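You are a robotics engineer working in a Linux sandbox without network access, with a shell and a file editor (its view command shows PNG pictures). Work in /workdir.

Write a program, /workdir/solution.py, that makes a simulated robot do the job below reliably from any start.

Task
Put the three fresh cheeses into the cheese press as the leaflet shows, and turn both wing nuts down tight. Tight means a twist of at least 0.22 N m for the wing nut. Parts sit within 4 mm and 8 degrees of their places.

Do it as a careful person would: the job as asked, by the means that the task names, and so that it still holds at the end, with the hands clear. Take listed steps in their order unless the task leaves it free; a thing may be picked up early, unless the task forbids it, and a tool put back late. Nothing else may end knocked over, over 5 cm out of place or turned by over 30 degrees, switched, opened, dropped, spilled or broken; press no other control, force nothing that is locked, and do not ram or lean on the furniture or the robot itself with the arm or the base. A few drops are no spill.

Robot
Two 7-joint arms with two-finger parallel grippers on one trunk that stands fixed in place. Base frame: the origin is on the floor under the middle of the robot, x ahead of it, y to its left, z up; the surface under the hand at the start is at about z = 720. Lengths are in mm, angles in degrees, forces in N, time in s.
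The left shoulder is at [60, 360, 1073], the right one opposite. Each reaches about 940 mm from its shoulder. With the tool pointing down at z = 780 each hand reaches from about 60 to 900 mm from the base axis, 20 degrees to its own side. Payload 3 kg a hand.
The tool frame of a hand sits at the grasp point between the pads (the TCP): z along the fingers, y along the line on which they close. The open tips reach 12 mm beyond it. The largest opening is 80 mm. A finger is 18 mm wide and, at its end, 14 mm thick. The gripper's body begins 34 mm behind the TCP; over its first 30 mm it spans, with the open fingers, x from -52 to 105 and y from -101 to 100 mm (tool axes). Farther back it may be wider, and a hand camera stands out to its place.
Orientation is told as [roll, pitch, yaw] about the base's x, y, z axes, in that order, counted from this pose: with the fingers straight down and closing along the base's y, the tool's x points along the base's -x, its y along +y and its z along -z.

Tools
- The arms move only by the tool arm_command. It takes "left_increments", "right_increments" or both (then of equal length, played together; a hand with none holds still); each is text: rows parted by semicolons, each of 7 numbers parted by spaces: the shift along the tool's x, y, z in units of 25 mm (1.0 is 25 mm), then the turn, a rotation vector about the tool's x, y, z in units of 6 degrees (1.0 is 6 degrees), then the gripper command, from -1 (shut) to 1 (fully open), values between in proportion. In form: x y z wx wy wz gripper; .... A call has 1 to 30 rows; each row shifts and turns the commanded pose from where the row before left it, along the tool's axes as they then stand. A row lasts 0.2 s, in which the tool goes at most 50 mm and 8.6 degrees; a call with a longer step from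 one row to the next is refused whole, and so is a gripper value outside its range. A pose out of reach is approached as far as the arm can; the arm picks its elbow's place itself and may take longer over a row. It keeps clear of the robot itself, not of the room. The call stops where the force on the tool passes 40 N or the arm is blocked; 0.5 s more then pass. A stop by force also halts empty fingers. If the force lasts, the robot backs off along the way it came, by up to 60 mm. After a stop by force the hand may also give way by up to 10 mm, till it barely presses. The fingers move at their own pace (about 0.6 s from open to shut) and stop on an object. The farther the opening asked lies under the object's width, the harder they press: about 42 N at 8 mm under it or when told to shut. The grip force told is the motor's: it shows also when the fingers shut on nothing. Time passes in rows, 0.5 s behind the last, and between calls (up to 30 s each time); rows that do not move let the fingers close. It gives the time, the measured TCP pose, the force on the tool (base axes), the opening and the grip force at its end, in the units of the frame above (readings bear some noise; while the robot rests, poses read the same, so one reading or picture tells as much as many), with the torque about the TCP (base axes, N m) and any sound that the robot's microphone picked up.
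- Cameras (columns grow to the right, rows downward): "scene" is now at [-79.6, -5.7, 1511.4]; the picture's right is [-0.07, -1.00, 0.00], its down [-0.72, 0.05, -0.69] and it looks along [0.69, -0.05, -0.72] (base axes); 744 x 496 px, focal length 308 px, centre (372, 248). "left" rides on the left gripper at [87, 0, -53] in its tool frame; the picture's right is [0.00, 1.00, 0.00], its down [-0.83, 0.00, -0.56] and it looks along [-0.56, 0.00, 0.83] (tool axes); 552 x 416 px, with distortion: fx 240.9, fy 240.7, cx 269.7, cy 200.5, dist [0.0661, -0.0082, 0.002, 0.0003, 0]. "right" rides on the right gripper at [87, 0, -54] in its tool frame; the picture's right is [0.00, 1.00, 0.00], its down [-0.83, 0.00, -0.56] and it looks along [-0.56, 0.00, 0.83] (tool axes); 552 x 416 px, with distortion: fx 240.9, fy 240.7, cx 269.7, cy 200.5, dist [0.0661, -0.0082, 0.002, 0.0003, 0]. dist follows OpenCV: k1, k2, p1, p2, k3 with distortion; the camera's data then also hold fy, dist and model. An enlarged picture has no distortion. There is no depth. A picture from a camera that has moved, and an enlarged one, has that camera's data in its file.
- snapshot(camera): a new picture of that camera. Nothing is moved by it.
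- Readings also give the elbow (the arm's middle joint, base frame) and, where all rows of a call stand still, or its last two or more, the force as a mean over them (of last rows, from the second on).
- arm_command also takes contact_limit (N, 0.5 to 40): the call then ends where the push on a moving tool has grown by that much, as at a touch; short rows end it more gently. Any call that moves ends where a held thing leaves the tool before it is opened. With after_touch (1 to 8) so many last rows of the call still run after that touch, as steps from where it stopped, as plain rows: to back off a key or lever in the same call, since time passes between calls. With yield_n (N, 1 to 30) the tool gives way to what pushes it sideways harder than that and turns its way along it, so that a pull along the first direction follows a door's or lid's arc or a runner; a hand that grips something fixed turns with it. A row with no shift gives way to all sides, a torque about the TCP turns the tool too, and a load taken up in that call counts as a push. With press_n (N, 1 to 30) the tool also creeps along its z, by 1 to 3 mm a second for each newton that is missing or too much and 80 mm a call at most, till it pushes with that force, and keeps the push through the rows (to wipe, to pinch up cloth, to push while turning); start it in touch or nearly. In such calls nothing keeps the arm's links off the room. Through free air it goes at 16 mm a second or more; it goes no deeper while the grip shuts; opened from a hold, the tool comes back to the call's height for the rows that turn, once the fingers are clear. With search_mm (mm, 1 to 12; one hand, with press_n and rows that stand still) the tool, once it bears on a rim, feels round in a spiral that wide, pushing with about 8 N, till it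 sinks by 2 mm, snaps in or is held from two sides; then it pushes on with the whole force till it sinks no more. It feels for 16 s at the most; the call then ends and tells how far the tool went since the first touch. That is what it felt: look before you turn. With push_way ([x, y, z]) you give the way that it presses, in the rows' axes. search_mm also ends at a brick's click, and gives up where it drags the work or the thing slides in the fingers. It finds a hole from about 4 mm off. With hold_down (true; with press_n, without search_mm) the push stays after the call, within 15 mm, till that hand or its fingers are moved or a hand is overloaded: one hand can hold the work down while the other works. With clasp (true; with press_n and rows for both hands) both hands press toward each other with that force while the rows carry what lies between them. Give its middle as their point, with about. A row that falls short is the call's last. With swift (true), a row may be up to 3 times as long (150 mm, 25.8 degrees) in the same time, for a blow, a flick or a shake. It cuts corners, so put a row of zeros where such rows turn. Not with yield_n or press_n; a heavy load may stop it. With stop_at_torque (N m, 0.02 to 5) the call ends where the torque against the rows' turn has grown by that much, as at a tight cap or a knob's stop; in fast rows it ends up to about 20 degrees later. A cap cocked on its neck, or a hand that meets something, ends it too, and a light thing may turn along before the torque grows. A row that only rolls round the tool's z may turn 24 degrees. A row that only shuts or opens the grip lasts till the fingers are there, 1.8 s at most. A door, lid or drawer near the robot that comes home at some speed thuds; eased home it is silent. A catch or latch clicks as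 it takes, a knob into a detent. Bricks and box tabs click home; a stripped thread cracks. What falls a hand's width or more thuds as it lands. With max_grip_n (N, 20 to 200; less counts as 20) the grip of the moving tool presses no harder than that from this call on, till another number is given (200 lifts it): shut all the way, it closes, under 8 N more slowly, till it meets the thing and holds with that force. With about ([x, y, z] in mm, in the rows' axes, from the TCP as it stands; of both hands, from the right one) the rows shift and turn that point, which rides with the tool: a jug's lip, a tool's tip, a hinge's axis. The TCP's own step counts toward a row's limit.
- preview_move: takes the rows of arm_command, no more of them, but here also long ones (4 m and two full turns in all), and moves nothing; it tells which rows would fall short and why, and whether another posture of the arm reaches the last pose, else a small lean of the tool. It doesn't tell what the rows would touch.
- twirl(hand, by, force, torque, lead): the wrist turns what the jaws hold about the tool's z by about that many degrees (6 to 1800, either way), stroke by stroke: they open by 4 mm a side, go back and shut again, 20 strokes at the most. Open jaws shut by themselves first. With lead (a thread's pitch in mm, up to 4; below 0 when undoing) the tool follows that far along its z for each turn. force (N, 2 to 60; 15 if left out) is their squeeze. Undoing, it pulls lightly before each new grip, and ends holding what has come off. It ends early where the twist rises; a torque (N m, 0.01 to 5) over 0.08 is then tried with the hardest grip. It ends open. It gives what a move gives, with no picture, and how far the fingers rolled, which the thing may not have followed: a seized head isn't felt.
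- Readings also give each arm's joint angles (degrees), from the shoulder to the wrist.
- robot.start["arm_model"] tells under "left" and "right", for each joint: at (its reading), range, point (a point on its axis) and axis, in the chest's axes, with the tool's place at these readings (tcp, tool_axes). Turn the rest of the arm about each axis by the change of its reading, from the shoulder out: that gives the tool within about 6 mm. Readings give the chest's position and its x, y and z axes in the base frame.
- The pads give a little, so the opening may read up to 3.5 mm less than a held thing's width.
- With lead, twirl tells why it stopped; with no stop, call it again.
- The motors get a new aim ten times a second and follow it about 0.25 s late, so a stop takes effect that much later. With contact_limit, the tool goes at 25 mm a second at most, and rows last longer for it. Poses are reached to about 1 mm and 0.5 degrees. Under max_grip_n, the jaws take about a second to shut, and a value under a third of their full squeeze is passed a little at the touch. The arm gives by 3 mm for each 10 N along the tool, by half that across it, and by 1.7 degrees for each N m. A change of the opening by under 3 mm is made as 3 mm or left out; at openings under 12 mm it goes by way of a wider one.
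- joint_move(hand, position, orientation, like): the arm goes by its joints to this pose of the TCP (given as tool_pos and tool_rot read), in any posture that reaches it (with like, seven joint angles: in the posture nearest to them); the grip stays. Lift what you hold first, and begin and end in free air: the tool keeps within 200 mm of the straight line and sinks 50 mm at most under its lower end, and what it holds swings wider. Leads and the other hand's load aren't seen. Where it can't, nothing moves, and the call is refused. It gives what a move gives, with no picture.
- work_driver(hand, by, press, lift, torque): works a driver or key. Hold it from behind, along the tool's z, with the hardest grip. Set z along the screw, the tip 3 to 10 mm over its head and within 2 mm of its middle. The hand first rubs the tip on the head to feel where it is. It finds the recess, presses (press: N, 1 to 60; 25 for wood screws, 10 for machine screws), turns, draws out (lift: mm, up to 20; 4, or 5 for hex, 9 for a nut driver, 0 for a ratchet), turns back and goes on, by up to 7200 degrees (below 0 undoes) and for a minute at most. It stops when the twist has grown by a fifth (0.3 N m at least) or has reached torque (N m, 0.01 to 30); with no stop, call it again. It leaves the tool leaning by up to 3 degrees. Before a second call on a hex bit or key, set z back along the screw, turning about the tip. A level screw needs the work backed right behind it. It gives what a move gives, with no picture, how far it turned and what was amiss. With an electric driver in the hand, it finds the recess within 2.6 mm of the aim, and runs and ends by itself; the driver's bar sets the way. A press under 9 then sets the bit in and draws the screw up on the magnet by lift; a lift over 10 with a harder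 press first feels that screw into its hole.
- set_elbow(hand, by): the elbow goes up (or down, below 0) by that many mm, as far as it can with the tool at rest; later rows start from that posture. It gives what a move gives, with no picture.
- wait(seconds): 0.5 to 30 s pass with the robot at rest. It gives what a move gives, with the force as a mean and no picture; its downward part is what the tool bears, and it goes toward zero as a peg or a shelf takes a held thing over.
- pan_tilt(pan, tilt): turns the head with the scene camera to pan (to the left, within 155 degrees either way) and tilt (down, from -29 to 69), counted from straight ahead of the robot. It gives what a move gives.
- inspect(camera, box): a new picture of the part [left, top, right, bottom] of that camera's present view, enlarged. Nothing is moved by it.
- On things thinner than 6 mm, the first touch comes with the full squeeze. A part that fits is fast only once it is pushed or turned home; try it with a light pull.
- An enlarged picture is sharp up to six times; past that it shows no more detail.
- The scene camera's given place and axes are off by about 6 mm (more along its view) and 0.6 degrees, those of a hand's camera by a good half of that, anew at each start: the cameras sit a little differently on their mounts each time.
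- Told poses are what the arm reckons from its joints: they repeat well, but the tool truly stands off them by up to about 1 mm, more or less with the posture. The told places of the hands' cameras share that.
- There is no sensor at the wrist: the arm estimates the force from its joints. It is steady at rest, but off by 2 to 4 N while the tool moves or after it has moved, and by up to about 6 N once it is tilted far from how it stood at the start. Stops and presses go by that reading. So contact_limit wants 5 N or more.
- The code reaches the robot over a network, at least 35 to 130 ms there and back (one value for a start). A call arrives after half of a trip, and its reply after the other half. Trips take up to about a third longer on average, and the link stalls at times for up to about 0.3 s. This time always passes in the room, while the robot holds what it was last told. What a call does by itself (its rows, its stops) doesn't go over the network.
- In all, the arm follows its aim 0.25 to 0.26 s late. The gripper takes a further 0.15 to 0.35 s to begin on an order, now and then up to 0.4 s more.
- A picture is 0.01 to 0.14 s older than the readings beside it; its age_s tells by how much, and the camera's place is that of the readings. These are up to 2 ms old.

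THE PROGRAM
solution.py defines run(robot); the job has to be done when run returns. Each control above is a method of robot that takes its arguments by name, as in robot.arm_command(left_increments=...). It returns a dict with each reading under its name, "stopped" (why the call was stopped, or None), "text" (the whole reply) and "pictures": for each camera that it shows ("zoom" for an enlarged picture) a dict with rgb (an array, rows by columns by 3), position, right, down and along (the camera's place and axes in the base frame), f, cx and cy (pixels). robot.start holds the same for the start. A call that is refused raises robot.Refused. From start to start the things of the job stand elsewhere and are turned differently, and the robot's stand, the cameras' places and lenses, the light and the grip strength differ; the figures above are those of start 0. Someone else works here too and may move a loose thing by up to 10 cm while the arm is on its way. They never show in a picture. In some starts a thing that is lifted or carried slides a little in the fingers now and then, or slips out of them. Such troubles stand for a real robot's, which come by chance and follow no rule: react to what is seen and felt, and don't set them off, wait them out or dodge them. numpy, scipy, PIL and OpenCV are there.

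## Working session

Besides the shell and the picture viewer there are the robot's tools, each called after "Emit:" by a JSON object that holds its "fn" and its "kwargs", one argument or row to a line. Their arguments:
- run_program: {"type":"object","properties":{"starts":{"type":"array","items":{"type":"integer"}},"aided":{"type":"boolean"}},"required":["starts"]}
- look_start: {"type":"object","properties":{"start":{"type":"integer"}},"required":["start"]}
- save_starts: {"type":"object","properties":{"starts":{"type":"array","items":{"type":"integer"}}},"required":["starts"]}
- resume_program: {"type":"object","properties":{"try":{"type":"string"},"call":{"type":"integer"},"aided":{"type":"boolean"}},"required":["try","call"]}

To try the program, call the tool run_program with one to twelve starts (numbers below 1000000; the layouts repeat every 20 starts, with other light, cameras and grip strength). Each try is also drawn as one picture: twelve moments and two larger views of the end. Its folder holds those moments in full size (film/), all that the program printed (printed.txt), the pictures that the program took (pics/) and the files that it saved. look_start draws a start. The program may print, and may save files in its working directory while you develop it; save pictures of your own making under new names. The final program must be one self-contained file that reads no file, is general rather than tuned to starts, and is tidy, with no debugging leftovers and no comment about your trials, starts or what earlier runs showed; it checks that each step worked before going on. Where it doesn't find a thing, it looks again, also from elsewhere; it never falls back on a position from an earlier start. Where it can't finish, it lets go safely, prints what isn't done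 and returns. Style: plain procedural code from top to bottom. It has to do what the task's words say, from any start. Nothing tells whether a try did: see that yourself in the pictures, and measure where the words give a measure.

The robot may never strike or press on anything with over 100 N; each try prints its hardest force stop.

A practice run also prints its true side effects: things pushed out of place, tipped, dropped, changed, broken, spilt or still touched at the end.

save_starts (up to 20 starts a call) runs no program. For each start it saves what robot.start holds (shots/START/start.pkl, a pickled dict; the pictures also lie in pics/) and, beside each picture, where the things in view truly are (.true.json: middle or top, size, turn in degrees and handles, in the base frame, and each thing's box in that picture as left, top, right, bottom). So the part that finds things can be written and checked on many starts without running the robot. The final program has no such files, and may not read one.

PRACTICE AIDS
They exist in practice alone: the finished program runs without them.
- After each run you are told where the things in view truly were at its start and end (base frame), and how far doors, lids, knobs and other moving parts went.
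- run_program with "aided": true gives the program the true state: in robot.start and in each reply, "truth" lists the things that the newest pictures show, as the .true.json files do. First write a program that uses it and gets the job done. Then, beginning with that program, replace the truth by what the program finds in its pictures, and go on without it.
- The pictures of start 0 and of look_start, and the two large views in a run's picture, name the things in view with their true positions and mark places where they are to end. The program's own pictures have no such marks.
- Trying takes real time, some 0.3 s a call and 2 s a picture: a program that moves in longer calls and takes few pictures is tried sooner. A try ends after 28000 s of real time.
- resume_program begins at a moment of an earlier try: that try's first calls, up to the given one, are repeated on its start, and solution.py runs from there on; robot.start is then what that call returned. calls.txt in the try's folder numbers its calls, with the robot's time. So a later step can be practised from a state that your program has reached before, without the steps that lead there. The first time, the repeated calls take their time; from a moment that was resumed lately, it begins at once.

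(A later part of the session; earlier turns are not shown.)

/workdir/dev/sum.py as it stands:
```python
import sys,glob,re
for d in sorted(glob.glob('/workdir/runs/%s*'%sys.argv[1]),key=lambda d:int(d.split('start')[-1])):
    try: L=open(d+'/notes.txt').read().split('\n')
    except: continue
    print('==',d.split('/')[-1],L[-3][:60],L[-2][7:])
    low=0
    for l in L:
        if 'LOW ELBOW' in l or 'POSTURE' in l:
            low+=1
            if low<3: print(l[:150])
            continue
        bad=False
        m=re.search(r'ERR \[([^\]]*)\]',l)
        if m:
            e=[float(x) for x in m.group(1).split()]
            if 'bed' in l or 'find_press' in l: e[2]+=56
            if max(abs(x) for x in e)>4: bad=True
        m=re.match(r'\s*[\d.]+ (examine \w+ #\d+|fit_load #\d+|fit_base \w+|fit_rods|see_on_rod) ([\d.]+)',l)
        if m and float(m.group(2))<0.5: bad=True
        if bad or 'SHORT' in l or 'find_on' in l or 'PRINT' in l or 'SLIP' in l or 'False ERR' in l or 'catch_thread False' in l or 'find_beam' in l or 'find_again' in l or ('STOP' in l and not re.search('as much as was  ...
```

Emit:
{"fn": "run_program", "kwargs": {
  "starts": [72,73,74,76,77,79,80,88,91],
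  "aided": true
}}

```text
start 72: the program ran to its end; ended at 695 s after 469 calls; force stops 0; side effects: none; picture: runs/044_start72/film.png
truly, at the start (base frame, mm): press bed middle [771.0, -71.0, 802.0], turned 92.0 degrees; cheese mould middle [686.0, 261.0, 761.0], turned 134.0 degrees; fresh cheese middle [633.0, -256.0, 752.0], turned -171.0 degrees; wooden follower middle [648.0, 149.0, 751.0], turned 90.0 degrees; cheese mould middle [856.0, 249.0, 756.0], turned 3.0 degrees; fresh cheese middle [625.0, -330.0, 752.0], turned 79.0 degrees; wooden follower middle [585.0, 354.0, 746.0], turned 119.0 degrees; cheese mould middle [695.0, 361.0, 761.0], turned -145.0 degrees; fresh cheese middle [782.0, -476.0, 747.0], turned 152.0 degrees; wooden follower middle [825.0, 351.0, 751.0], turned 94.0 degrees; press beam middle [648.0, -40.0, 751.0], turned -90.0 degrees; wing nut middle [611.0, -483.0, 729.0], turned -159.0 degrees; wing nut middle [714.0, -344.0, 739.0], turned -144.0 degrees; draining board middle [720.0, -40.0, 731.0], turned -90.0 degrees
truly, at the end (base frame, mm): press bed middle [771.0, -71.0, 802.0], turned 92.0 degrees; cheese mould middle [768.0, 6.0, 787.0], turned 60.0 degrees; wooden follower middle [775.0, -148.0, 821.0], turned -44.0 degrees; cheese mould middle [772.0, -72.0, 787.0], turned -36.0 degrees; wooden follower middle [768.0, 5.0, 821.0], turned 31.0 degrees; cheese mould middle [775.0, -149.0, 787.0], turned -157.0 degrees; wooden follower middle [772.0, -72.0, 821.0], turned 54.0 degrees; press beam middle [579.0, -78.0, 729.0], turned -94.0 degrees; wing nut middle [611.0, -483.0, 729.0], turned -159.0 degrees; wing nut middle [714.0, -344.0, 739.0], turned -144.0 degrees; wrapped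 cheese middle [595.0, -720.0, 740.0], turned -94.0 degrees; pasta box middle [690.0, -740.0, 750.0], turned -87.0 degrees
put the beam on: the beam has slipped out of the right hand
put the beam on: no beam can be brought to its place
put the beam on: no beam can be brought to its place
put the beam on: no beam can be brought to its place
put the beam on: no beam can be brought to its place
put the beam on: no beam can be brought to its place
put the beam on: no beam can be brought to its place
put the beam on: no beam can be brought to its place
put the beam on: no beam can be brought to its place
put the beam on: no beam can be brought to its place
Not done: put the beam on, start the right nut, start the left nut, tighten the nuts

start 73: the program ran to its end; ended at 1488 s after 869 calls; force stops 0; side effects: none; picture: runs/044_start73/film.png
truly, at the start (base frame, mm): press bed middle [775.0, 56.0, 802.0], turned -90.0 degrees; cheese mould middle [672.0, 266.0, 761.0], turned -90.0 degrees; fresh cheese middle [674.0, -161.0, 752.0], turned 175.0 degrees; wooden follower middle [593.0, 474.0, 746.0], turned -63.0 degrees; cheese mould middle [672.0, 356.0, 761.0], turned -90.0 degrees; fresh cheese middle [696.0, -314.0, 752.0], turned -8.0 degrees; wooden follower middle [857.0, 493.0, 746.0], turned -28.0 degrees; cheese mould middle [726.0, 454.0, 761.0], turned 71.0 degrees; fresh cheese middle [815.0, -236.0, 750.0], turned 173.0 degrees; wooden follower middle [837.0, 411.0, 751.0], turned 87.0 degrees; press beam middle [653.0, 56.0, 751.0], turned -90.0 degrees; wing nut middle [812.0, -354.0, 739.0], turned 161.0 degrees; wing nut middle [589.0, -243.0, 729.0], turned -171.0 degrees; draining board middle [725.0, 56.0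, 731.0], turned -90.0 degrees
truly, at the end (base frame, mm): press bed middle [774.0, 57.0, 802.0], turned -91.0 degrees; cheese mould middle [776.0, 135.0, 787.0], turned -164.0 degrees; wooden follower middle [775.0, -22.0, 821.0], turned -3.0 degrees; cheese mould middle [775.0, 56.0, 787.0], turned -95.0 degrees; wooden follower middle [775.0, 57.0, 821.0], turned -76.0 degrees; cheese mould middle [774.0, -21.0, 787.0], turned 98.0 degrees; wooden follower middle [776.0, 135.0, 821.0], turned 130.0 degrees; press beam middle [773.0, 57.0, 851.0], turned -91.0 degrees; wing nut middle [772.0, -71.0, 871.0], turned -8.0 degrees; wing nut middle [777.0, 185.0, 871.0], turned 178.0 degrees; wrapped cheese middle [595.0, -620.0, 740.0], turned -94.0 degrees; pasta box middle [690.0, -640.0, 750.0], turned -87.0 degrees
put the right mould in: the mould has slipped out of the left hand
start the right nut: the nut has slipped out of the right hand
start the left nut: the nut has slipped out of the right hand
The press is filled and both nuts are tight.

start 74: the program ran to its end; ended at 1383 s after 837 calls; force stops 0; side effects: none; picture: runs/044_start74/film.png
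truly, at the start (base frame, mm): press bed middle [775.0, -70.0, 802.0], turned -88.0 degrees; cheese mould middle [760.0, 150.0, 761.0], turned -32.0 degrees; fresh cheese middle [740.0, -279.0, 751.0], turned 176.0 degrees; wooden follower middle [580.0, 129.0, 746.0], turned 3.0 degrees; cheese mould middle [638.0, 224.0, 761.0], turned -122.0 degrees; fresh cheese middle [612.0, -360.0, 747.0], turned 13.0 degrees; wooden follower middle [851.0, 264.0, 746.0], turned 71.0 degrees; cheese mould middle [621.0, 329.0, 761.0], turned -94.0 degrees; fresh cheese middle [777.0, -515.0, 745.0], turned -70.0 degrees; wooden follower middle [760.0, 340.0, 751.0], turned -177.0 degrees; press beam middle [653.0, -74.0, 751.0], turned -88.0 degrees; wing nut middle [813.0, -383.0, 739.0], turned 39.0 degrees; wing nut middle [628.0, -414.0, 736.0], turned -158.0 degrees; draining board middle [725.0, -72.0, 731.0], turned -88.0 degrees
truly, at the end (base frame, mm): press bed middle [772.0, -66.0, 802.0], turned -88.0 degrees; cheese mould middle [772.0, -66.0, 787.0], turned -33.0 degrees; wooden follower middle [774.0, -143.0, 821.0], turned -22.0 degrees; cheese mould middle [775.0, -143.0, 787.0], turned 139.0 degrees; wooden follower middle [772.0, -66.0, 821.0], turned 26.0 degrees; cheese mould middle [769.0, 11.0, 787.0], turned 174.0 degrees; wooden follower middle [768.0, 12.0, 821.0], turned 50.0 degrees; press beam middle [771.0, -65.0, 851.0], turned -88.0 degrees; wing nut middle [776.0, -194.0, 871.0], turned 7.0 degrees; wing nut middle [767.0, 62.0, 870.0], turned -55.0 degrees; wrapped cheese middle [595.0, -770.0, 740.0], turned -94.0 degrees
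start the left nut: the fingers have missed the nut
The press is filled and both nuts are tight.

start 76: the program ran to its end; ended at 1534 s after 1012 calls; force stops 0; side effects: none; picture: runs/044_start76/film.png
truly, at the start (base frame, mm): press bed middle [741.0, 10.0, 802.0], turned -88.0 degrees; cheese mould middle [596.0, 211.0, 761.0], turned 100.0 degrees; fresh cheese middle [752.0, -230.0, 750.0], turned -54.0 degrees; wooden follower middle [810.0, 427.0, 746.0], turned 39.0 degrees; cheese mould middle [821.0, 216.0, 756.0], turned 82.0 degrees; fresh cheese middle [770.0, -438.0, 745.0], turned -141.0 degrees; wooden follower middle [706.0, 377.0, 751.0], turned -158.0 degrees; cheese mould middle [595.0, 371.0, 761.0], turned 151.0 degrees; fresh cheese middle [657.0, -307.0, 752.0], turned -133.0 degrees; wooden follower middle [692.0, 223.0, 751.0], turned -72.0 degrees; press beam middle [619.0, 6.0, 751.0], turned -88.0 degrees; wing nut middle [665.0, -445.0, 729.0], turned -10.0 degrees; wing nut middle [821.0, -297.0, 729.0], turned -104.0 degrees; draining board middle [691.0, 8.0, 731.0], turned -88.0 degrees
truly, at the end (base frame, mm): press bed middle [734.0, 9.0, 802.0], turned -92.0 degrees; cheese mould middle [731.0, -70.0, 787.0], turned 144.0 degrees; wooden follower middle [735.0, 8.0, 821.0], turned -6.0 degrees; cheese mould middle [735.0, 8.0, 787.0], turned 34.0 degrees; wooden follower middle [737.0, 88.0, 821.0], turned -177.0 degrees; cheese mould middle [737.0, 88.0, 787.0], turned 53.0 degrees; wooden follower middle [732.0, -70.0, 821.0], turned -59.0 degrees; press beam middle [735.0, 10.0, 851.0], turned -92.0 degrees; wing nut middle [731.0, -119.0, 871.0], turned 119.0 degrees; wing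 nut middle [738.0, 137.0, 871.0], turned -81.0 degrees; wrapped cheese middle [595.0, -670.0, 740.0], turned -94.0 degrees; pasta box middle [690.0, -690.0, 750.0], turned -87.0 degrees
put the right mould in: the mould does not go down to its seat
put the left mould in: the mould does not go down to its seat
put the left mould in: the mould does not go down to its seat
put the left mould in: the mould does not go down to its seat
put the left cheese in: the cheese has slipped out of the right hand
put the right follower in: the follower has slipped out of the left hand
put the beam on: a beam is not where it was
The press is filled and both nuts are tight.

start 77: the program ran to its end; ended at 1538 s after 913 calls; force stops 1, the hardest at 40 N; side effects: none; picture: runs/044_start77/film.png
truly, at the start (base frame, mm): press bed middle [774.0, -7.0, 802.0], turned -87.0 degrees; cheese mould middle [639.0, 389.0, 761.0], turned 117.0 degrees; fresh cheese middle [769.0, -243.0, 750.0], turned -78.0 degrees; wooden follower middle [677.0, 276.0, 751.0], turned -74.0 degrees; cheese mould middle [582.0, 293.0, 758.0], turned -90.0 degrees; fresh cheese middle [797.0, -446.0, 746.0], turned -140.0 degrees; wooden follower middle [750.0, 200.0, 751.0], turned -60.0 degrees; cheese mould middle [846.0, 261.0, 756.0], turned 18.0 degrees; fresh cheese middle [679.0, -462.0, 745.0], turned 92.0 degrees; wooden follower middle [834.0, 349.0, 747.0], turned -132.0 degrees; press beam middle [652.0, -14.0, 751.0], turned -87.0 degrees; wing nut middle [614.0, -308.0, 729.0], turned -161.0 degrees; wing nut middle [701.0, -358.0, 741.0], turned -74.0 degrees; draining board middle [724.0, -10.0, 731.0], turned -87.0 degrees
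truly, at the end (base frame, mm): press bed middle [774.0, -9.0, 802.0], turned -88.0 degrees; cheese mould middle [771.0, 69.0, 787.0], turned 32.0 degrees; fresh cheese middle [772.0, 68.0, 780.0], turned -83.0 degrees; wooden follower middle [777.0, -86.0, 821.0], turned -65.0 degrees; cheese mould middle [777.0, -86.0, 787.0], turned 130.0 degrees; wooden follower middle [770.0, 69.0, 821.0], turned 35.0 degrees; cheese mould middle [775.0, -8.0, 787.0], turned -18.0 degrees; wooden follower middle [774.0, -8.0, 821.0], turned -178.0 degrees; press beam middle [776.0, -9.0, 851.0], turned -88.0 degrees; wing nut middle [769.0, 119.0, 871.0], turned 102.0 degrees; wing nut middle [780.0, -136.0, 871.0], turned -147.0 degrees; wrapped cheese middle [595.0, -720.0, 740.0], turned -94.0 degrees; pasta box middle [690.0, -740.0, 750.0], turned -87.0 degrees
start the right nut: the fingers have missed the nut
start the right nut: the fingers have missed the nut
start the right nut: the fingers have missed the nut
The press is filled and both nuts are tight.

start 79: the program ran to its end; ended at 904 s after 586 calls; force stops 0; side effects: none; picture: runs/044_start79/film.png
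truly, at the start (base frame, mm): press bed middle [770.0, 10.0, 802.0], turned -90.0 degrees; cheese mould middle [684.0, 296.0, 761.0], turned 108.0 degrees; fresh cheese middle [588.0, -264.0, 745.0], turned 15.0 degrees; wooden follower middle [771.0, 310.0, 751.0], turned -121.0 degrees; cheese mould middle [858.0, 221.0, 756.0], turned 8.0 degrees; fresh cheese middle [808.0, -225.0, 750.0], turned 25.0 degrees; wooden follower middle [585.0, 231.0, 746.0], turned -8.0 degrees; cheese mould middle [695.0, 458.0, 756.0], turned -169.0 degrees; fresh cheese middle [706.0, -344.0, 752.0], turned -6.0 degrees; wooden follower middle [822.0, 444.0, 749.0], turned -131.0 degrees; press beam middle [648.0, 10.0, 751.0], turned -90.0 degrees; wing nut middle [721.0, -204.0, 739.0], turned -72.0 degrees; wing nut middle [655.0, -206.0, 741.0], turned -114.0 degrees; draining board middle [720.0, 10.0, 731.0], turned -90.0 degrees
truly, at the end (base frame, mm): press bed middle [770.0, 10.0, 802.0], turned -90.0 degrees; cheese mould middle [770.0, -68.0, 787.0], turned 121.0 degrees; wooden follower middle [769.0, 87.0, 821.0], turned -153.0 degrees; cheese mould middle [771.0, 11.0, 787.0], turned -38.0 degrees; wooden follower middle [770.0, -68.0, 821.0], turned -41.0 degrees; cheese mould middle [769.0, 87.0, 787.0], turned 98.0 degrees; wooden follower middle [771.0, 10.0, 821.0], turned 170.0 degrees; press beam middle [771.0, 9.0, 851.0], turned -90.0 degrees; wing nut middle [744.0, -161.0, 739.0], turned -140.0 degrees; wing nut middle [654.0, -209.0, 741.0], turned -114.0 degrees; wrapped cheese middle [595.0, -670.0, 740.0], turned -94.0 degrees; pasta box middle [690.0, -690.0, 750.0], turned -87.0 degrees
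start the right nut: the fingers have missed the nut
start the right nut: no nut can be brought to its place
start the right nut: no nut can be brought to its place
start the right nut: no nut can be brought to its place
start the right nut: no nut can be brought to its place
start the right nut: no nut can be brought to its place
start the right nut: no nut can be brought to its place
start the right nut: no nut can be brought to its place
start the right nut: no nut can be brought to its place
start the right nut: no nut can be brought to its place
Not done: start the right nut, start the left nut, tighten the nuts

start 80: the program ran to its end; ended at 1858 s after 1113 calls; force stops 0; side effects: none; picture: runs/044_start80/film.png
truly, at the start (base frame, mm): press bed middle [801.0, -42.0, 802.0], turned 88.0 degrees; cheese mould middle [678.0, 165.0, 761.0], turned -90.0 degrees; fresh cheese middle [718.0, -280.0, 752.0], turned -79.0 degrees; wooden follower middle [753.0, 192.0, 751.0], turned -100.0 degrees; cheese mould middle [678.0, 255.0, 761.0], turned -90.0 degrees; fresh cheese middle [817.0, -484.0, 746.0], turned 15.0 degrees; wooden follower middle [831.0, 253.0, 751.0], turned -169.0 degrees; cheese mould middle [612.0, 408.0, 756.0], turned 75.0 degrees; fresh cheese middle [791.0, -363.0, 750.0], turned -157.0 degrees; wooden follower middle [757.0, 399.0, 747.0], turned 70.0 degrees; press beam middle [663.0, -45.0, 751.0], turned -90.0 degrees; wing nut middle [615.0, -334.0, 729.0], turned -179.0 degrees; wing nut middle [674.0, -477.0, 731.0], turned -177.0 degrees; draining board middle [735.0, -45.0, 731.0], turned -90.0 degrees; cheese press leaflet middle [991.0, -237.0, 853.0], turned -86.0 degrees
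truly, at the end (base frame, mm): press bed middle [784.0, -44.0, 802.0], turned 89.0 degrees; cheese mould middle [784.0, -122.0, 787.0], turned 164.0 degrees; fresh cheese middle [785.0, -122.0, 780.0], turned 3.0 degrees; wooden follower middle [786.0, 34.0, 821.0], turned -146.0 degrees; cheese mould middle [783.0, -43.0, 787.0], turned -78.0 degrees; wooden follower middle [783.0, -43.0, 821.0], turned 168.0 degrees; cheese mould middle [785.0, 34.0, 787.0], turned -22.0 degrees; fresh cheese middle [786.0, 35.0, 780.0], turned -155.0 degrees; wooden follower middle [785.0, -122.0, 820.0], turned -22.0 degrees; press beam middle [785.0, -44.0, 851.0], turned -91.0 degrees; wing nut middle [786.0, 84.0, 871.0], turned -110.0 degrees; wing nut middle [783.0, -172.0, 870.0], turned -100.0 degrees; wrapped cheese middle [595.0, -720.0, 740.0], turned -94.0 degrees; pasta box middle [690.0, -740.0, 750.0], turned -87.0 degrees
put the middle follower in: the follower has shifted in the fingers
put the middle follower in: the fingers meet something on their way to the follower
put the middle follower in: the fingers meet something on their way to the follower
put the middle follower in: the right hand does not get to its place
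start the left nut: the fingers have missed the nut
start the left nut: the nut has slipped out of the left hand
The press is filled and both nuts are tight.

start 88: the program ran to its end; ended at 1417 s after 828 calls; force stops 0; side effects: none; picture: runs/044_start88/film.png
truly, at the start (base frame, mm): press bed middle [782.0, -21.0, 802.0], turned -89.0 degrees; cheese mould middle [858.0, 398.0, 756.0], turned -2.0 degrees; fresh cheese middle [635.0, -350.0, 752.0], turned -55.0 degrees; wooden follower middle [646.0, 185.0, 751.0], turned 118.0 degrees; cheese mould middle [863.0, 180.0, 756.0], turned 71.0 degrees; fresh cheese middle [800.0, -272.0, 750.0], turned 12.0 degrees; wooden follower middle [775.0, 279.0, 751.0], turned -89.0 degrees; cheese mould middle [683.0, 385.0, 761.0], turned -126.0 degrees; fresh cheese middle [816.0, -467.0, 745.0], turned 16.0 degrees; wooden follower middle [641.0, 268.0, 751.0], turned -59.0 degrees; press beam middle [660.0, -23.0, 751.0], turned -89.0 degrees; wing nut middle [705.0, -378.0, 741.0], turned 115.0 degrees; wing nut middle [711.0, -306.0, 741.0], turned -52.0 degrees; draining board middle [732.0, -22.0, 731.0], turned -89.0 degrees
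truly, at the end (base frame, mm): press bed middle [779.0, -18.0, 802.0], turned -90.0 degrees; cheese mould middle [779.0, 59.0, 787.0], turned 25.0 degrees; wooden follower middle [781.0, -97.0, 821.0], turned 27.0 degrees; cheese mould middle [780.0, -17.0, 787.0], turned 36.0 degrees; fresh cheese middle [779.0, 60.0, 780.0], turned 25.0 degrees; wooden follower middle [780.0, -17.0, 821.0], turned -96.0 degrees; cheese mould middle [780.0, -96.0, 787.0], turned -117.0 degrees; wooden follower middle [779.0, 58.0, 821.0], turned -151.0 degrees; press beam middle [780.0, -17.0, 851.0], turned -90.0 degrees; wing nut middle [779.0, -146.0, 871.0], turned -80.0 degrees; wing nut middle [780.0, 110.0, 871.0], turned -170.0 degrees; wrapped cheese middle [595.0, -720.0, 740.0], turned -94.0 degrees; pasta box middle [690.0, -740.0, 750.0], turned -87.0 degrees
put the right cheese in: the cheese has slipped out of the right hand
start the left nut: the fingers have missed the nut
The press is filled and both nuts are tight.

start 91: the program ran to its end; ended at 1412 s after 845 calls; force stops 0; side effects: none; picture: runs/044_start91/film.png
truly, at the start (base frame, mm): press bed middle [760.0, -58.0, 802.0], turned -89.0 degrees; cheese mould middle [652.0, 150.0, 761.0], turned -89.0 degrees; fresh cheese middle [775.0, -367.0, 750.0], turned 157.0 degrees; wooden follower middle [731.0, 168.0, 751.0], turned 94.0 degrees; cheese mould middle [582.0, 243.0, 758.0], turned -42.0 degrees; fresh cheese middle [713.0, -287.0, 751.0], turned 10.0 degrees; wooden follower middle [843.0, 240.0, 746.0], turned -17.0 degrees; cheese mould middle [635.0, 378.0, 758.0], turned 99.0 degrees; fresh cheese middle [642.0, -461.0, 752.0], turned 101.0 degrees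; wooden follower middle [836.0, 327.0, 747.0], turned -90.0 degrees; press beam middle [638.0, -60.0, 751.0], turned -89.0 degrees; wing nut middle [835.0, -285.0, 729.0], turned -154.0 degrees; wing nut middle [716.0, -478.0, 738.0], turned -39.0 degrees; draining board middle [710.0, -59.0, 731.0], turned -89.0 degrees
truly, at the end (base frame, mm): press bed middle [749.0, -54.0, 802.0], turned -93.0 degrees; cheese mould middle [746.0, -131.0, 787.0], turned -132.0 degrees; wooden follower middle [746.0, -132.0, 821.0], turned 100.0 degrees; cheese mould middle [749.0, -53.0, 787.0], turned -96.0 degrees; wooden follower middle [749.0, -54.0, 821.0], turned -65.0 degrees; cheese mould middle [752.0, 25.0, 787.0], turned 18.0 degrees; wooden follower middle [752.0, 25.0, 821.0], turned -28.0 degrees; press beam middle [749.0, -53.0, 851.0], turned -93.0 degrees; wing nut middle [743.0, -182.0, 871.0], turned 179.0 degrees; wing nut middle [756.0, 74.0, 870.0], turned -57.0 degrees; wrapped cheese middle [595.0, -720.0, 740.0], turned -94.0 degrees; pasta box middle [690.0, -740.0, 750.0], turned -87.0 degrees
start the right nut: the fingers have missed the nut
start the right nut: the nut has slipped out of the right hand
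start the left nut: a nut is not where it was
start the left nut: a nut is not where it was
The press is filled and both nuts are tight.
```

```bash
cd /workdir; python3 dev/sum.py 044 | grep -v "no beam can\|no nut can\|POSTURE" | cut -c1-170 | head -150
```

```text
== 044_start72  695.4 cpu 80 calls 469 pics 106 real 1000
 550.6   SLIP right beam rows 16 from [ 558. -126.  760.] at [ 600. -123.  774.] to [ 732. -121.  872.] F 0.0 
 550.6 PRINT put the beam on: the beam has slipped out of the right hand
 599.6 find_beam 0.67 ERR [-0.2 -0.9  0. ] tilt 0.0/0
 695.4 PRINT Not done: put the beam on, start the right nut, start the left nut, tighten the nuts
== 044_start73 1487.6 cpu 135 calls 869 pics 163 real 2100
 175.5   SLIP left mould rows 39 from [726. 456. 808.] at [716. 404. 860.] to [775. -23. 822.] F 0.1 
 175.5 PRINT put the right mould in: the mould has slipped out of the left hand
 187.1 find_again mould missing []
 715.9   SLIP right nut rows 28 from [ 802. -358.  778.] at [ 721. -232.  772.] to [578.  -5. 752.] F 2.4 
 715.9 PRINT start the right nut: the nut has slipped out of the right hand
 730.7 find_again nut missing []
1029.7   SLIP right nut rows 19 from [ 591. -249.  768.] at [ 586. -154.  758.] to [578.  -4. 752.] F 28.2 
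1029.7 PRINT start the left nut: the nut has slipped out of the right hand
1041.0 find_again nut missing []
1487.6 PRINT The press is filled and both nuts are tight.
== 044_start74 1382.6 cpu 128 calls 837 pics 153 real 2085
 896.6 PRINT start the left nut: the fingers have missed the nut
 910.4 find_again nut missing []
1028.1   STOP arm_command stopped in row 1 (left hand): it sank and bears again, or is held from two sides; the commanded pose is now th
1382.6 PRINT The press is filled and both nuts are tight.
== 044_start76 1534.0 cpu 136 calls 1012 pics 192 real 2229
  37.5 find_press ERR [ -3.4  -4.8 -56. ] tilt 0.0/0 beam ERR [-0.9 -9.3  0. ] tilt 0.0/0 beyond -59
 106.3 examine beam #23 0.48 d [ 0.2 -1.6 -0. ] [ 0.1 -0.1  0.3] ERR [ -0.7 -10.9  -0. ] tilt 0.2/0
 107.8 examine beam #24 0.47 d [ 0.1 -1.2 -0. ] [0.  0.2 0.2] ERR [ -0.6 -12.1  -0. ] tilt 0.1/0
 118.4 fit_load #25 0.64 d [-0.6 -0.1  1.2] [-0.3 -0.1  0.3] ERR [ -0.2 -11.3  -0. ] tilt 0.3/4
 121.7 fit_load #27 0.56 d [-0.5 -0.  -0.1] [ 0.5 -0.1  0.2] ERR [ -0.5 -12.3   0.6] tilt 0.6/3
 155.4 fit_base bed 0.48 d [0. 0. 0.] [ 0. -0. -0.] ERR [ -3.4  -4.8 -56. ] tilt 0.0/0
 163.3 fit_base bed 0.54 d [0. 0. 0.] [ 0. -0. -0.] ERR [ -3.4  -4.8 -56. ] tilt 0.0/0
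 169.3 fit_base bed 0.52 d [0. 0. 0.] [ 0. -0. -0.] ERR [ -3.4  -4.8 -56. ] tilt 0.0/0
 176.2 PRINT put the right mould in: the mould does not go down to its seat
 221.7 fit_base bed 0.30 d [0. 0. 0.] [ 0. -0. -0.] ERR [ -3.4  -4.8 -56. ] tilt 0.0/0
 262.1 fit_base bed 0.32 d [0. 0. 0.] [ 0. -0. -0.] ERR [ -3.4  -4.8 -56. ] tilt 0.0/0
 270.1 fit_base bed 0.35 d [0. 0. 0.] [ 0. -0. -0.] ERR [ -3.4  -4.8 -56. ] tilt 0.0/0
 279.8 fit_base bed 0.31 d [0. 0. 0.] [ 0. -0. -0.] ERR [ -3.4  -4.8 -56. ] tilt 0.0/0
 285.8 PRINT put the left mould in: the mould does not go down to its seat
 327.7 fit_base bed 0.39 d [0. 0. 0.] [ 0. -0. -0.] ERR [ -3.4  -4.8 -56. ] tilt 0.0/0
 334.1 fit_base bed 0.42 d [0. 0. 0.] [ 0. -0. -0.] ERR [ -3.4  -4.8 -56. ] tilt 0.0/0
 342.0 fit_base bed 0.43 d [0. 0. 0.] [ 0. -0. -0.] ERR [ -3.4  -4.8 -56. ] tilt 0.0/0
 348.5 PRINT put the left mould in: the mould does not go down to its seat
 392.4 fit_base bed 0.44 d [0. 0. 0.] [ 0. -0. -0.] ERR [ -3.4  -4.8 -56. ] tilt 0.0/0
 400.5 fit_base bed 0.41 d [0. 0. 0.] [ 0. -0. -0.] ERR [ -3.4  -4.8 -56. ] tilt 0.0/0
 408.4 fit_base bed 0.41 d [0. 0. 0.] [ 0. -0. -0.] ERR [ -3.4  -4.8 -56. ] tilt 0.0/0
 412.5 PRINT put the left mould in: the mould does not go down to its seat
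 605.7   SLIP right cheese rows 35 from [ 752. -232.  793.] at [638.  30. 800.] to [736.  87. 864.] F 0.1 
 605.7 PRINT put the left cheese in: the cheese has slipped out of the right hand
 618.5 find_again cheese missing []
 753.8   SLIP left follower rows 35 from [692. 223. 791.] at [594. 176. 780.] to [743. -70. 862.] F 20.5 
 753.8 PRINT put the right follower in: the follower has slipped out of the left hand
 764.9 find_again follower missing []
 888.8 PRINT put the beam on: a beam is not where it was
 935.7 find_beam 0.74 ERR [-0.2 -0.2  0. ] tilt 0.0/0
1534.0 PRINT The press is filled and both nuts are tight.
== 044_start77 1538.2 cpu 132 calls 913 pics 168 real 2095
 255.0 fit_base bed 0.46 d [-1.3  1.8 -0. ] [ 0. -0.  0.] ERR [ -0.4   0.7 -56. ] tilt 0.0/0
 676.1 PRINT start the right nut: the fingers have missed the nut
 687.8 find_again nut missing []
 791.6   STOP arm_command stopped in row 1 (right hand): the force on the tool passed its limit at 40 N (the readings are from after the
 796.8 PRINT start the right nut: the fingers have missed the nut
 808.6 find_again nut missing []
 864.6 PRINT start the right nut: the fingers have missed the nut
 900.9 find_again nut missing []
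1034.6   STOP arm_command stopped in row 1 (right hand): it sank and bears again, or is held from two sides; the commanded pose is now t
1538.2 PRINT The press is filled and both nuts are tight.
== 044_start79  903.6 cpu 134 calls 586 pics 133 real 1230
 608.9 PRINT start the right nut: the fingers have missed the nut
 620.0 find_again nut missing []
 903.6 PRINT Not done: start the right nut, start the left nut, tighten the nuts
== 044_start80 1857.7 cpu 158 calls 1113 pics 209 real 2362
 547.9 fit_load #88 0.13 d [0. 0. 0.] [ 0. -0. -0.] ERR [ 13.7 -16.    1.3] tilt 0.1/74
 547.9 PRINT put the middle follower in: the follower has shifted in the fingers
 556.2 fit_load #89 0.13 d [0. 0. 0.] [ 0.  0. -0.] ERR [  9.9 -19.6   1.1] tilt 0.0/77
 674.4 PRINT put the middle follower in: the fingers meet something on their way to the follower
 689.2 find_again follower missing []
 722.7 PRINT put the middle follower in: the fingers meet something on their way to the follower
 754.7 find_again follower missing []
 785.9   SLIP right follower rows 12 from [673. -83. 780.] at [671.  96. 772.] to [671.  95. 766.] F 28.2 
 789.4 PRINT put the middle follower in: the right hand does not get to its place
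 795.6 fit_load #116 0.38 d [0. 0. 0.] [ 0. -0.  0.] ERR [ 14.1 -18.1   3. ] tilt 119.6/89
1279.1 PRINT start the left nut: the fingers have missed the nut
1294.6 find_again nut missing []
1376.2   SLIP left nut rows 43 from [584. -88. 760.] at [618.  11. 766.] to [784.  85. 912.] F 21.5 
1376.2 PRINT start the left nut: the nut has slipped out of the left hand
1389.3 find_again nut missing []
1857.7 PRINT The press is filled and both nuts are tight.
== 044_start88 1416.6 cpu 117 calls 828 pics 153 real 2002
 179.3 fit_base bed 0.48 d [ 0.3  0.8 -0. ] [0. 0. 0.] ERR [ -1.5   0.8 -56. ] tilt 0.0/0
 224.1 fit_base bed 0.46 d [-0.4 -0.  -0. ] [-0.  0. -0.] ERR [ -1.6  -1.7 -56. ] tilt 0.0/0
 262.9 fit_base bed 0.46 d [0. 0. 0.] [-0. -0. -0.] ERR [ -1.6  -1.7 -56. ] tilt 0.0/0
 307.3   SLIP right cheese rows 34 from [ 632. -351.  796.] at [ 637. -217.  790.] to [782. -98. 865.] F 0.1 
 307.3 PRINT put the right cheese in: the cheese has slipped out of the right hand
 318.8 find_again cheese missing []
 941.2 PRINT start the left nut: the fingers have missed the nut
 954.5 find_again nut missing []
1120.4   STOP arm_command stopped in row 1 (left hand): it sank and bears again, or is held from two sides; the commanded pose is now th
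1416.6 PRINT The press is filled and both nuts are tight.
== 044_start91 1412.1 cpu 119 calls 845 pics 159 real 1978
 670.5 PRINT start the right nut: the fingers have missed the nut
 682.6 find_again nut missing []
 766.1   SLIP right nut rows 34 from [558.  -2. 760.] at [ 662. -187.  839.] to [ 761. -185.  912.] F 26.6 
 766.1 PRINT start the right nut: the nut has slipped out of the right hand
 780.4 find_again nut missing []
 989.3 PRINT start the left nut: a nut is not where it was
1003.0 find_again nut missing []
1031.9 PRINT start the left nut: a nut is not where it was
1045.3 find_again nut missing []
1101.3   STOP arm_command stopped in row 1 (left hand): it sank and bears again, or is held from two sides; the commanded pose is now th
1412.1 PRINT The press is filled and both nuts are tight.
```

```bash
cd /workdir; for s in 74 77 79 80 88 91; do echo == $s; grep -B7 -A2 "missed the nut" runs/044_start$s/notes.txt | grep -v "SAVE\|real \|none cpu\|joint_move\|POSTURE" | cut -c1-170; done
```

```text
== 74
 857.2 line_up sw -17,-5 roll 40
 869.7 examine nut #125 0.76 d [ 1.5 -3.2  1. ] [16.2  9.7 -0.6] ERR [-0.1 -0.6 -0.1] tilt 90.3/90
 869.7 choose ->('board', 0) right nut at [580.   2. 729.] lean 90 hold [-2.  5. 14.] 67 w 40 sw 12,-20 roll -48 cpu 113
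 879.1 examine nut #127 0.80 d [-1.2 -0.7 -0.1] [0.1 0.3 0.2] ERR [-1.2 -1.3 -0.1] tilt 90.1/90
 880.6 examine nut #128 0.78 d [ 0.2  0.2 -0.1] [ 0.1  0.1 -0.1] ERR [-1.1 -1.1 -0.2] tilt 90.1/90
 887.0   STOP arm_command stopped in row 12 (right hand): the force on the tool changed by as much as was asked; the commanded pose now 
 896.6 PRINT start the left nut: the fingers have missed the nut
== 77
 631.2 fit_load #107 0.79 d [ 0.8 -0.6  0.6] [-0.3  0.2 -0.1] ERR [ 1.9 -0.4 -0.2] tilt 90.0/88
 631.2 line_up sw 0,1 roll 11
 651.5 examine nut #108 0.67 d [-0.2 -3.2  1. ] [18.5  2.3  1.6] ERR [ 0.9 -0.3  0.2] tilt 88.9/90
 651.5 choose ->('board', 0) left nut at [579.  41. 729.] lean 89 hold [-2.  5. 14.] 67 w 40 sw 1,-22 roll 82 cpu 82
 661.3 examine nut #110 0.67 d [-2.9 -0.1  0. ] [ 0.3 -0.3 -0.8] ERR [-2.  -0.3  0.1] tilt 89.2/90
 662.8 examine nut #111 0.67 d [-1.2 -0.5 -0.1] [ 0.1 -0.1 -0.2] ERR [-3.2 -0.8  0. ] tilt 89.3/90
 676.1 PRINT start the right nut: the fingers have missed the nut
--
 775.9 choose ->('board', 0) right nut at [582.   4. 729.] lean 89 hold [-2.  5. 14.] 67 w 40 sw 12,-19 roll -49 cpu 96
 782.3 examine nut #121 0.74 d [-2.5 -0.5  0.1] [-0.5 -0.9  2.5] ERR [-1.6 -1.5  0.3] tilt 89.7/90
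 783.9 examine nut #122 0.70 d [-0.6 -0.9  0. ] [-0.1 -0.7 -0. ] ERR [-2.1 -2.3  0.3] tilt 90.2/90
 791.6   STOP arm_command stopped in row 1 (right hand): the force on the tool passed its limit at 40 N (the readings are from after the
 796.8 PRINT start the right nut: the fingers have missed the nut
--
 839.0 choose ->('board', 0) right nut at [605.   4. 729.] lean 90 hold [-2.  6. 16.] 45 w 40 sw -10,-44 roll 88 cpu 102
 848.8 examine nut #126 0.84 d [ 1.9  1.  -0. ] [0.  0.1 0.3] ERR [ 2.2  0.4 -0. ] tilt 90.3/90
 850.4 examine nut #127 0.80 d [ 0.1 -0.2  0. ] [ 0.1 -0.  -0.1] ERR [ 2.2  0.2 -0. ] tilt 90.4/90
 856.6   STOP arm_command stopped in row 12 (right hand): the force on the tool changed by as much as was asked; the commanded pose now 
 864.6 PRINT start the right nut: the fingers have missed the nut
== 79
 585.2 examine nut #98 0.76 d [-2.2  2.2  6.5] [ 0.5 -1.7  1.8] ERR [-0.3  1.2 -0. ] tilt 90.2/90
 585.2 choose ->('board', 0) right nut at [ 731. -197.  739.] lean 90 hold [ 2.  7. 15.] 67 w 40 sw 7,-22 roll -41 cpu 73
 594.4 examine nut #100 0.80 d [-0.7 -0.5 -0.1] [-0.2  0.3 -1.1] ERR [-1.   0.8 -0. ] tilt 89.8/90
 595.9 examine nut #101 0.78 d [-1.1 -0.2 -0.1] [0.2 0.1 0. ] ERR [-2.1  0.6 -0.1] tilt 89.7/90
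 608.9 PRINT start the right nut: the fingers have missed the nut
== 80
1243.2 line_up sw -1,1 roll 13
1254.9 examine nut #169 0.77 d [ 0.1 -2.6  1. ] [17.4  0.1 -0.4] ERR [ 0.2  0.2 -0. ] tilt 90.0/90
1254.9 choose ->('board', 0) right nut at [591.  -9. 729.] lean 90 hold [-2.  5. 14.] 67 w 40 sw 0,-23 roll -79 cpu 125
1263.4 examine nut #171 0.65 d [-1.9  0.5 -0. ] [ 0.5 -0.2  0.6] ERR [-1.7  0.6 -0.1] tilt 90.3/90
1264.9 examine nut #172 0.78 d [ 1.  -0.3 -0. ] [ 0.2  0.1 -0.7] ERR [-0.6  0.4 -0.1] tilt 90.2/90
1271.1   STOP arm_command stopped in row 11 (right hand): the force on the tool changed by as much as was asked; the commanded pose now 
1279.1 PRINT start the left nut: the fingers have missed the nut
== 88
 915.8 examine nut #122 0.80 d [0.7 0.  4.4] [-12.4  -6.9  -2.1] ERR [ 0.7  0.1 -0. ] tilt 90.0/90
 915.8 choose ->('board', 0) right nut at [ 720. -299.  741.] lean 90 hold [ 2.  5. 14.] 67 w 40 sw 14,-18 roll -12 cpu 96
 925.4 examine nut #124 0.81 d [ 0.1 -0.2 -0.1] [-0.5 -0.   0.3] ERR [ 0.9 -0.1 -0.1] tilt 89.7/90
 927.0 examine nut #125 0.84 d [ 0.5  0.3 -0. ] [-0.2  0.  -0.4] ERR [ 1.4  0.2 -0. ] tilt 89.5/90
 933.8   STOP arm_command stopped in row 12 (right hand): the force on the tool changed by as much as was asked; the commanded pose now 
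 936.1   STOP arm_command stopped in row 1 (right hand): the held thing left the tool; the commanded pose is now the measured one
 941.2 PRINT start the left nut: the fingers have missed the nut
== 91
 624.2 line_up sw 18,-7 roll -18
 644.3 examine nut #103 0.62 d [-0.2 -2.4  1.1] [13.9 -8.1  1. ] ERR [ 1.6 -0.  -0. ] tilt 90.4/90
 644.3 choose ->('board', 0) left nut at [565.  -6. 729.] lean 90 hold [-1.  5. 14.] 67 w 40 sw -11,-21 roll 53 cpu 80
 655.2 examine nut #105 0.75 d [-2.   0.8 -0.1] [ 0.7 -0.2  0.2] ERR [-0.4  0.8 -0.1] tilt 90.2/90
 656.7 examine nut #106 0.81 d [ 0.3 -0.9 -0. ] [ 0.6 -0.2 -0.1] ERR [-0.1 -0.1 -0.1] tilt 90.1/90
 662.9   STOP arm_command stopped in row 12 (left hand): the force on the tool changed by as much as was asked; the commanded pose now l
 670.5 PRINT start the right nut: the fingers have missed the nut
```

```bash
cd /workdir; cat src/p4_vision.py
```

```text
# ---------------------------------------------------------------- pictures

FINE, COARSE = (3, 2.5, 2, 1.5, 1.2, 1, 0.8, 0.8), (8, 6, 5, 4, 3, 3)


def told_pose(picture):
    pose = shift(picture["position"])
    pose[:3, :3] = Rotation.from_matrix(np.array([picture[axis] for axis in ("right", "down", "along")]).T).as_matrix()
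    return pose


def make_view(picture, pose):
    light = np.sqrt(picture["rgb"].astype(np.float32) + 2)
    light *= 10 / np.median(light)
    smooth = cv2.GaussianBlur(light, (0, 0), 1.2)
    slopes = [cv2.Sobel(smooth, cv2.CV_32F, *axis, scale=1 / 8) for axis in ((1, 0), (0, 1))]
    return SimpleNamespace(pose=pose, eye=pose[:3, 3], f=picture["f"], rgb=picture["rgb"], light=light, slopes=slopes,
                           centre=np.array([picture["cx"], picture["cy"]]) - 0.5,
                           size=np.array(light.shape[1::-1]), hands=[], maps={})


def picture_of(camera, point, radius):
    """An enlarged picture of what lies within a radius of a point."""
    lens = world.lens[camera]
    carrier = tool(camera) if camera in HANDS else np.eye(4)
    local = apply(inv(carrier @ world.mount[camera]), point)
    slope = local[:2] / max(local[2], 1)
    square, (k1, k2) = slope @ slope, lens.get("dist", (0, 0))[:2]
    pixel = np.array([lens["cx"], lens["cy"]]) + lens["f"] * slope * (1 + k1 * square + k2 * square ** 2)
    size = lens["size"]
    half = size * np.clip(lens["f"] * radius * np.sqrt(1 + square) / max(local[2], 1) / size[1], 1 / 14, 0.5)
    pixel = np.clip(pixel, half, size - half)
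    box = [int(round(value)) for value in (*pixel - half, *pixel + half)]
    picture = command("inspect", camera=camera, box=box)["pictures"]["zoom"]
    view = make_view(picture, told_pose(picture) @ world.correction[camera])
    view.hands = [(inv(tool(hand)), opening(hand)) for hand in HANDS]
    return view


def project(view, points):
    local = (points - view.eye) @ view.pose[:3, :3]
    return local[..., :2] / np.maximum(local[..., 2:], 1) * view.f + view.centre


def on_level(view, pixel, height):
    """The point at a height that shows at a pixel."""
    sight = view.pose[:3, :3] @ np.append((pixel - view.centre) / view.f, 1)
    return view.eye + sight * (height - view.eye[2]) / sight[2]


def in_picture(view, pixels, margin=3):
    return ((pixels > margin) & (pixels < view.size - margin)).all(-1)


def sample(image, pixels):
    pixels = pixels.astype(np.float32)
    return cv2.remap(image, pixels[..., 0], pixels[..., 1], cv2.INTER_LINEAR, borderMode=cv2.BORDER_REPLICATE)


def facing_edges(kind, pose, view):
    """The edges of a shape that the shape itself does not hide, in its own frame."""
    eye = apply(inv(pose), view.eye)
    edges = shape_edges(kind, eye)
    steps = np.r_[0.4, 0.8, 1.5:12:1.5, 12:(30 if kind == "nut" else 70):2.5]
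    rays = edges[:, None, :3] + unit(eye - edges[:, None, :3]) * steps[:, None]
    return edges[shape_gap(kind, rays).min(1) > -0.1]


def unhidden(points, view, ignore=()):
    """Which points neither a known thing nor a hand hides."""
    rays = points[:, None] + unit(view.eye - points[:, None]) * np.r_[1:30:2, 30:110:4, 110:200:8][:, None]
    short = norm(rays - points[:, None], axis=-1) < norm(view.eye - points, axis=-1)[:, None] - 35
    hidden = np.zeros(rays.shape[:2], bool)
    for thing in world.things:
        if thing.kind != "board" and not any(thing is other for other in ignore):
            near = norm(rays - middle(thing.kind, thing.pose), axis=-1) < RADIUS[thing.kind] + 2
            hidden[near] |= gap_to(thing, rays[near]) < 0.6
    for frame, width in view.hands:
        local = apply(frame, rays)
        near = short & (box_gap(local, (-55, -105, -260), (112, 105, 14)) < 0)
        if near.any():
            boxes = (*finger_boxes(width), *BODY_BOXES)
            hidden[near] |= np.min([box_gap(local[near], *box) for box in boxes], axis=0) < 1
    return ~hidden.any(1)


def seen_edges(kind, pose, view, ignore=()):
    edges = facing_edges(kind, pose, view)
    edges = edges[in_picture(view, project(view, apply(pose, edges[:, :3])))]
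    return edges[unhidden(apply(pose, edges[:, :3]), view, ignore)]


def edge_offsets(view, pixels, normals, span):
    """How many pixels along its normal the best edge lies from each pixel, and how clear it is."""
    steps = np.arange(-span - 1, span + 2.0)
    spots = pixels[:, None] + normals[:, None] * steps[:, None]
    dx, dy = (sample(slope, spots) for slope in view.slopes)
    nx, ny = normals[:, None, None, 0], normals[:, None, None, 1]
    power = np.sqrt(np.maximum(((dx * nx + dy * ny) ** 2 - 2 * (dx * ny - dy * nx) ** 2).sum(-1), 0))
    peaks = (power[:, 1:-1] >= power[:, :-2]) & (power[:, 1:-1] > power[:, 2:])
    merit = peaks * np.sqrt(power[:, 1:-1]) * np.exp(-1.5 * (steps[1:-1] / span) ** 2)
    peak = merit.argmax(1) + 1
    before, top, after = (power[np.arange(len(peak)), peak + i] for i in (-1, 0, 1))
    offsets = steps[peak] + np.clip(0.5 * (before - after) / np.minimum(before - 2 * top + after, -1e-6), -0.5, 0.5)
    return offsets, (merit.max(1) > 0) * (top > 0.05) * top / (top + 0.1)


def edge_errors(view, pose, edges, span):
    """For each edge point: its miss in mm, how that changes as the point moves, and its weight."""
    points = apply(pose, edges[:, :3])
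    pixels = project(view, points)
    along = unit(project(view, points + 0.1 * edges[:, 3:] @ pose[:3, :3].T) - pixels)
    normals = along @ [[0, 1], [-1, 0]]
    rates = np.stack([((project(view, points + 0.1 * axis) - pixels) * normals).sum(1) * 10 for axis in (X, Y, Z)], 1)
    scale = np.maximum(norm(rates, axis=1), 1e-6)
    offsets, weights = edge_offsets(view, pixels, normals, max(2, int(round(span * np.median(scale)))))
    return points, offsets / scale, rates / scale[:, None], weights


def fit_edges(edges_for, pose, pivot, views, spread, spans, axes=np.eye(4)):
    """Moves a pose until its edges lie on those of the pictures.

    spread tells how far the pose may be off: shifts along the axes, then turns about them at the pivot.
    Returns the pose and the share of its edges that the pictures bear out.
    """
    start, change, frame = pose, np.zeros(6), np.kron(np.eye(2), axes[:3, :3])
    stiffness = frame @ np.diag(0.1 / np.square(spread)) @ frame.T
    for index, span in enumerate(spans):
        if index % 3 == 0:
            edges = [edges_for(pose, view) for view in views]
        parts = [edge_errors(view, pose, seen, span) for view, seen in zip(views, edges) if len(seen) > 5]
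        if not parts:
            return start, 0.0
        points, misses, rates, weights = (np.concatenate(part) for part in zip(*parts))
        rates = np.c_[rates, np.radians(np.cross(points - pivot - change[:3], rates))]
        step = np.zeros(6)
        for _ in range(6):
            trust = weights ** 2 / (1 + ((misses - rates @ step) / (span / 4)) ** 2)
            step = np.linalg.solve(rates.T @ (rates * trust[:, None]) + stiffness,
                                   rates.T @ (trust * misses) - stiffness @ change)
        pose = shift(step[:3]) @ turn_about(pivot + change[:3], step[3:]) @ pose
        change += step
    agreed = np.minimum(1.6 * weights, 1) * np.exp(-((misses - rates @ step) / (0.6 * spans[-1])) ** 2)
    return pose, agreed.sum() / (len(agreed) + 10)


def best(fits):
    """Of several (pose, score), the one with the highest score."""
    return max(fits, key=lambda fit: fit[1], default=(np.eye(4), 0.0))


def level(slide_by, turn_by):
    """The spread of a thing that stands level at a known height."""
    return slide_by, slide_by, 0.001, 0.001, 0.001, turn_by


def refine(kind, pose, views, spread=(4, 4, 4, 10, 10, 10), ignore=(), spans=FINE, axes=np.eye(4)):
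    return fit_edges(lambda at, view: seen_edges(kind, at, view, ignore), pose, middle(kind, pose),
                     views, spread, spans, axes)


def edge_maps(view, shrink):
    """Where a shrunk picture has edges, in each of twelve directions, and where it has small brassy patches."""
    if shrink not in view.maps:
        small = cv2.resize(view.light, None, fx=1 / shrink, fy=1 / shrink, interpolation=cv2.INTER_AREA)
        small = cv2.GaussianBlur(small, (0, 0), 0.8)
        dx, dy = (cv2.Sobel(small, cv2.CV_32F, *axis, scale=1 / 8) for axis in ((1, 0), (0, 1)))
        xx, xy, yy = (cv2.GaussianBlur((a * b).sum(-1), (0, 0), 1.0) for a, b in ((dx, dx), (dx, dy), (dy, dy)))
        maps = []
        for angle in np.arange(12) * np.pi / 12:
            across = (xx + yy) / 2 - (xx - yy) / 2 * np.cos(2 * angle) - xy * np.sin(2 * angle)
            power = np.sqrt(np.maximum(across - 5 * (xx + yy - across), 0))
            power = (power / (power + 0.15)).astype(np.float32)
            power = cv2.dilate(power, np.ones((3, 3), np.uint8)) / 2 + power / 2
            maps.append(power - 0.7 * cv2.GaussianBlur(power, (0, 0), 6))
        warmth = cv2.GaussianBlur(2 * np.log(small[..., 0] / small[..., 2]), (0, 0), 0.8)
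        patch = cv2.morphologyEx(warmth, cv2.MORPH_TOPHAT, cv2.getStructuringElement(cv2.MORPH_ELLIPSE, (27, 27)))
        view.maps[shrink] = np.array(maps + [np.minimum(patch / 0.3, 1) * (warmth > 0.65)], np.float32)
    return view.maps[shrink]


def slide(kind, poses, view, reach, grain=1.0):
    """Slides the edges of each pose over the picture; returns (match, pose) with the best first."""
    centre = middle(kind, poses[0])
    scale = view.f / max(apply(inv(view.pose), centre)[2], 1)
    shrink = max(1.0, round(2 * scale * grain) / 2)
    square = centre + reach * np.array([X + Y, X - Y, Y - X, -X - Y])
    half = np.ceil(np.ptp(project(view, square), axis=0) / 2 / shrink).astype(int).clip(1, 150)
    maps = np.pad(edge_maps(view, shrink), ((0, 0), (2 * half[1],) * 2, (2 * half[0],) * 2))
    windows = np.lib.stride_tricks.sliding_window_view(maps, 2 * half[::-1] + 1, axis=(1, 2))

    def response(layers, pixels):
        spots = np.round((pixels + 0.5) / shrink - 0.5).astype(int) + half
        inside = ((spots >= 0) & (spots < windows.shape[2:0:-1])).all(1)
        return windows[layers[inside], spots[inside, 1], spots[inside, 0]].sum(0) / (len(pixels) + 10)

    matches = []
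    for pose in poses:
        edges = facing_edges(kind, pose, view)
        edges = edges[::len(edges) // 90 + 1]
        pixels = project(view, apply(pose, edges[:, :3]))
        along = project(view, apply(pose, edges[:, :3] + 0.1 * edges[:, 3:])) - pixels
        total = response(np.round(np.arctan2(along[:, 1], along[:, 0]) * 12 / np.pi).astype(int) % 12, pixels)
        if kind == "nut":
            pixels = project(view, apply(pose, inner_points(kind)[::2]))
            total = 0.6 * total + 0.35 * response(np.full(len(pixels), 12), pixels)
        peak = np.array(np.unravel_index(total.argmax(), total.shape))[::-1] - half
        centre = middle(kind, pose)
        found = on_level(view, project(view, centre) + peak * shrink, centre[2])
        matches.append((total.max(), shift(found - centre) @ pose))
    return sorted(matches, key=lambda match: -match[0])


def calibrate(hand):
    """Finds how the hand's camera truly sits, from the edges of the fingers."""
    views = []
    for width, spots in ((80, ((50, 34), (-50, 34))), (45, ((0, 48),)), (10, ((0, 30),))):
        set_jaws(hand, width)
        for y, radius in spots:
            view = picture_of(hand, apply(tool(hand), (0, y, -8)), radius)
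            view.pose = world.mount[hand]
            view.eye, view.edges = view.pose[:3, 3], finger_edges(opening(hand))
            views.append(view)

    def edges_for(pose, view):
        return view.edges[in_picture(view, project(view, apply(pose, view.edges[:, :3])))]

    fits = [fit_edges(edges_for, shift(start), views[0].eye, views, (4, 4, 4, 0.25, 0.25, 0.25),
                      (3, 3, 2, 1.5, 1, 0.7, 0.5, 0.5, 0.4))
            for start in (0 * X, *(3 * np.array(corner) for corner in product((1, -1), repeat=3)))]
    pose, score = best(fits)
    world.correction[hand] = inv(world.mount[hand]) @ inv(pose) @ world.mount[hand]
    return score


def look(hand, point, radius, distance, direction=Z):
    """Brings the hand's camera to look at a point from about a direction, and takes the picture."""
    sight = apply(turn(-22 * Y), Z)
    inward = unit((SHOULDER[hand] - point) * (1, 1, 0))
    _, yaw_now, _ = attitude(hand, tool(hand))
    options = []
    for pull, farther in product((0, 0.25, 0.5, 0.9), (0, 50)):
        way = unit(unit(direction) + pull * inward)
        for yaw in range(0, 360, 20):
            pose = turn(yaw * Z) @ DOWN
            pose = turn(turn_between(apply(pose, sight), -way)) @ pose
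            pose = shift(point + (distance + farther) * way) @ pose @ shift(-world.mount[hand][:3, 3])
            swing, yaw, _ = attitude(hand, pose)
            options.append((3 * pull + farther / 50 + abs(yaw - yaw_now) / 300, pose, norm(swing)))
    ranked = []
    for cost, pose, swing in sorted(options, key=lambda option: option[0] + (option[2] / 50) ** 2):
        if len(ranked) < 12:
            cost += pose_cost(hand, pose, opening(hand), finger_room=20)
            ranked += [(cost, pose)] * bool(np.isfinite(cost))
    for _, pose in sorted(ranked, key=lambda option: option[0]):
        if in_reach(hand, route(hand, pose)):
            travel(hand, pose)
            return picture_of(hand, point, radius)
    raise Trouble(f"the {hand} hand finds no place to look from")


def begin(robot):
    world.robot, world.reading, world.things = robot, robot.start, []
    world.jaws = {hand: 80.0 for hand in HANDS}
    world.table = 720.0
    world.middle = shift((770, 0, world.table))
    world.lost_at = world.middle[:3, 3]
    world.lens, world.mount, world.correction = {}, {}, {}
    for camera in (*HANDS, "scene"):
        picture = command("snapshot", camera=camera)["pictures"][camera]
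        world.lens[camera] = dict(picture, rgb=None, size=np.array(picture["rgb"].shape[1::-1]))
        world.mount[camera] = inv(tool(camera) if camera in HANDS else np.eye(4)) @ told_pose(picture)
        world.correction[camera] = np.eye(4)
```

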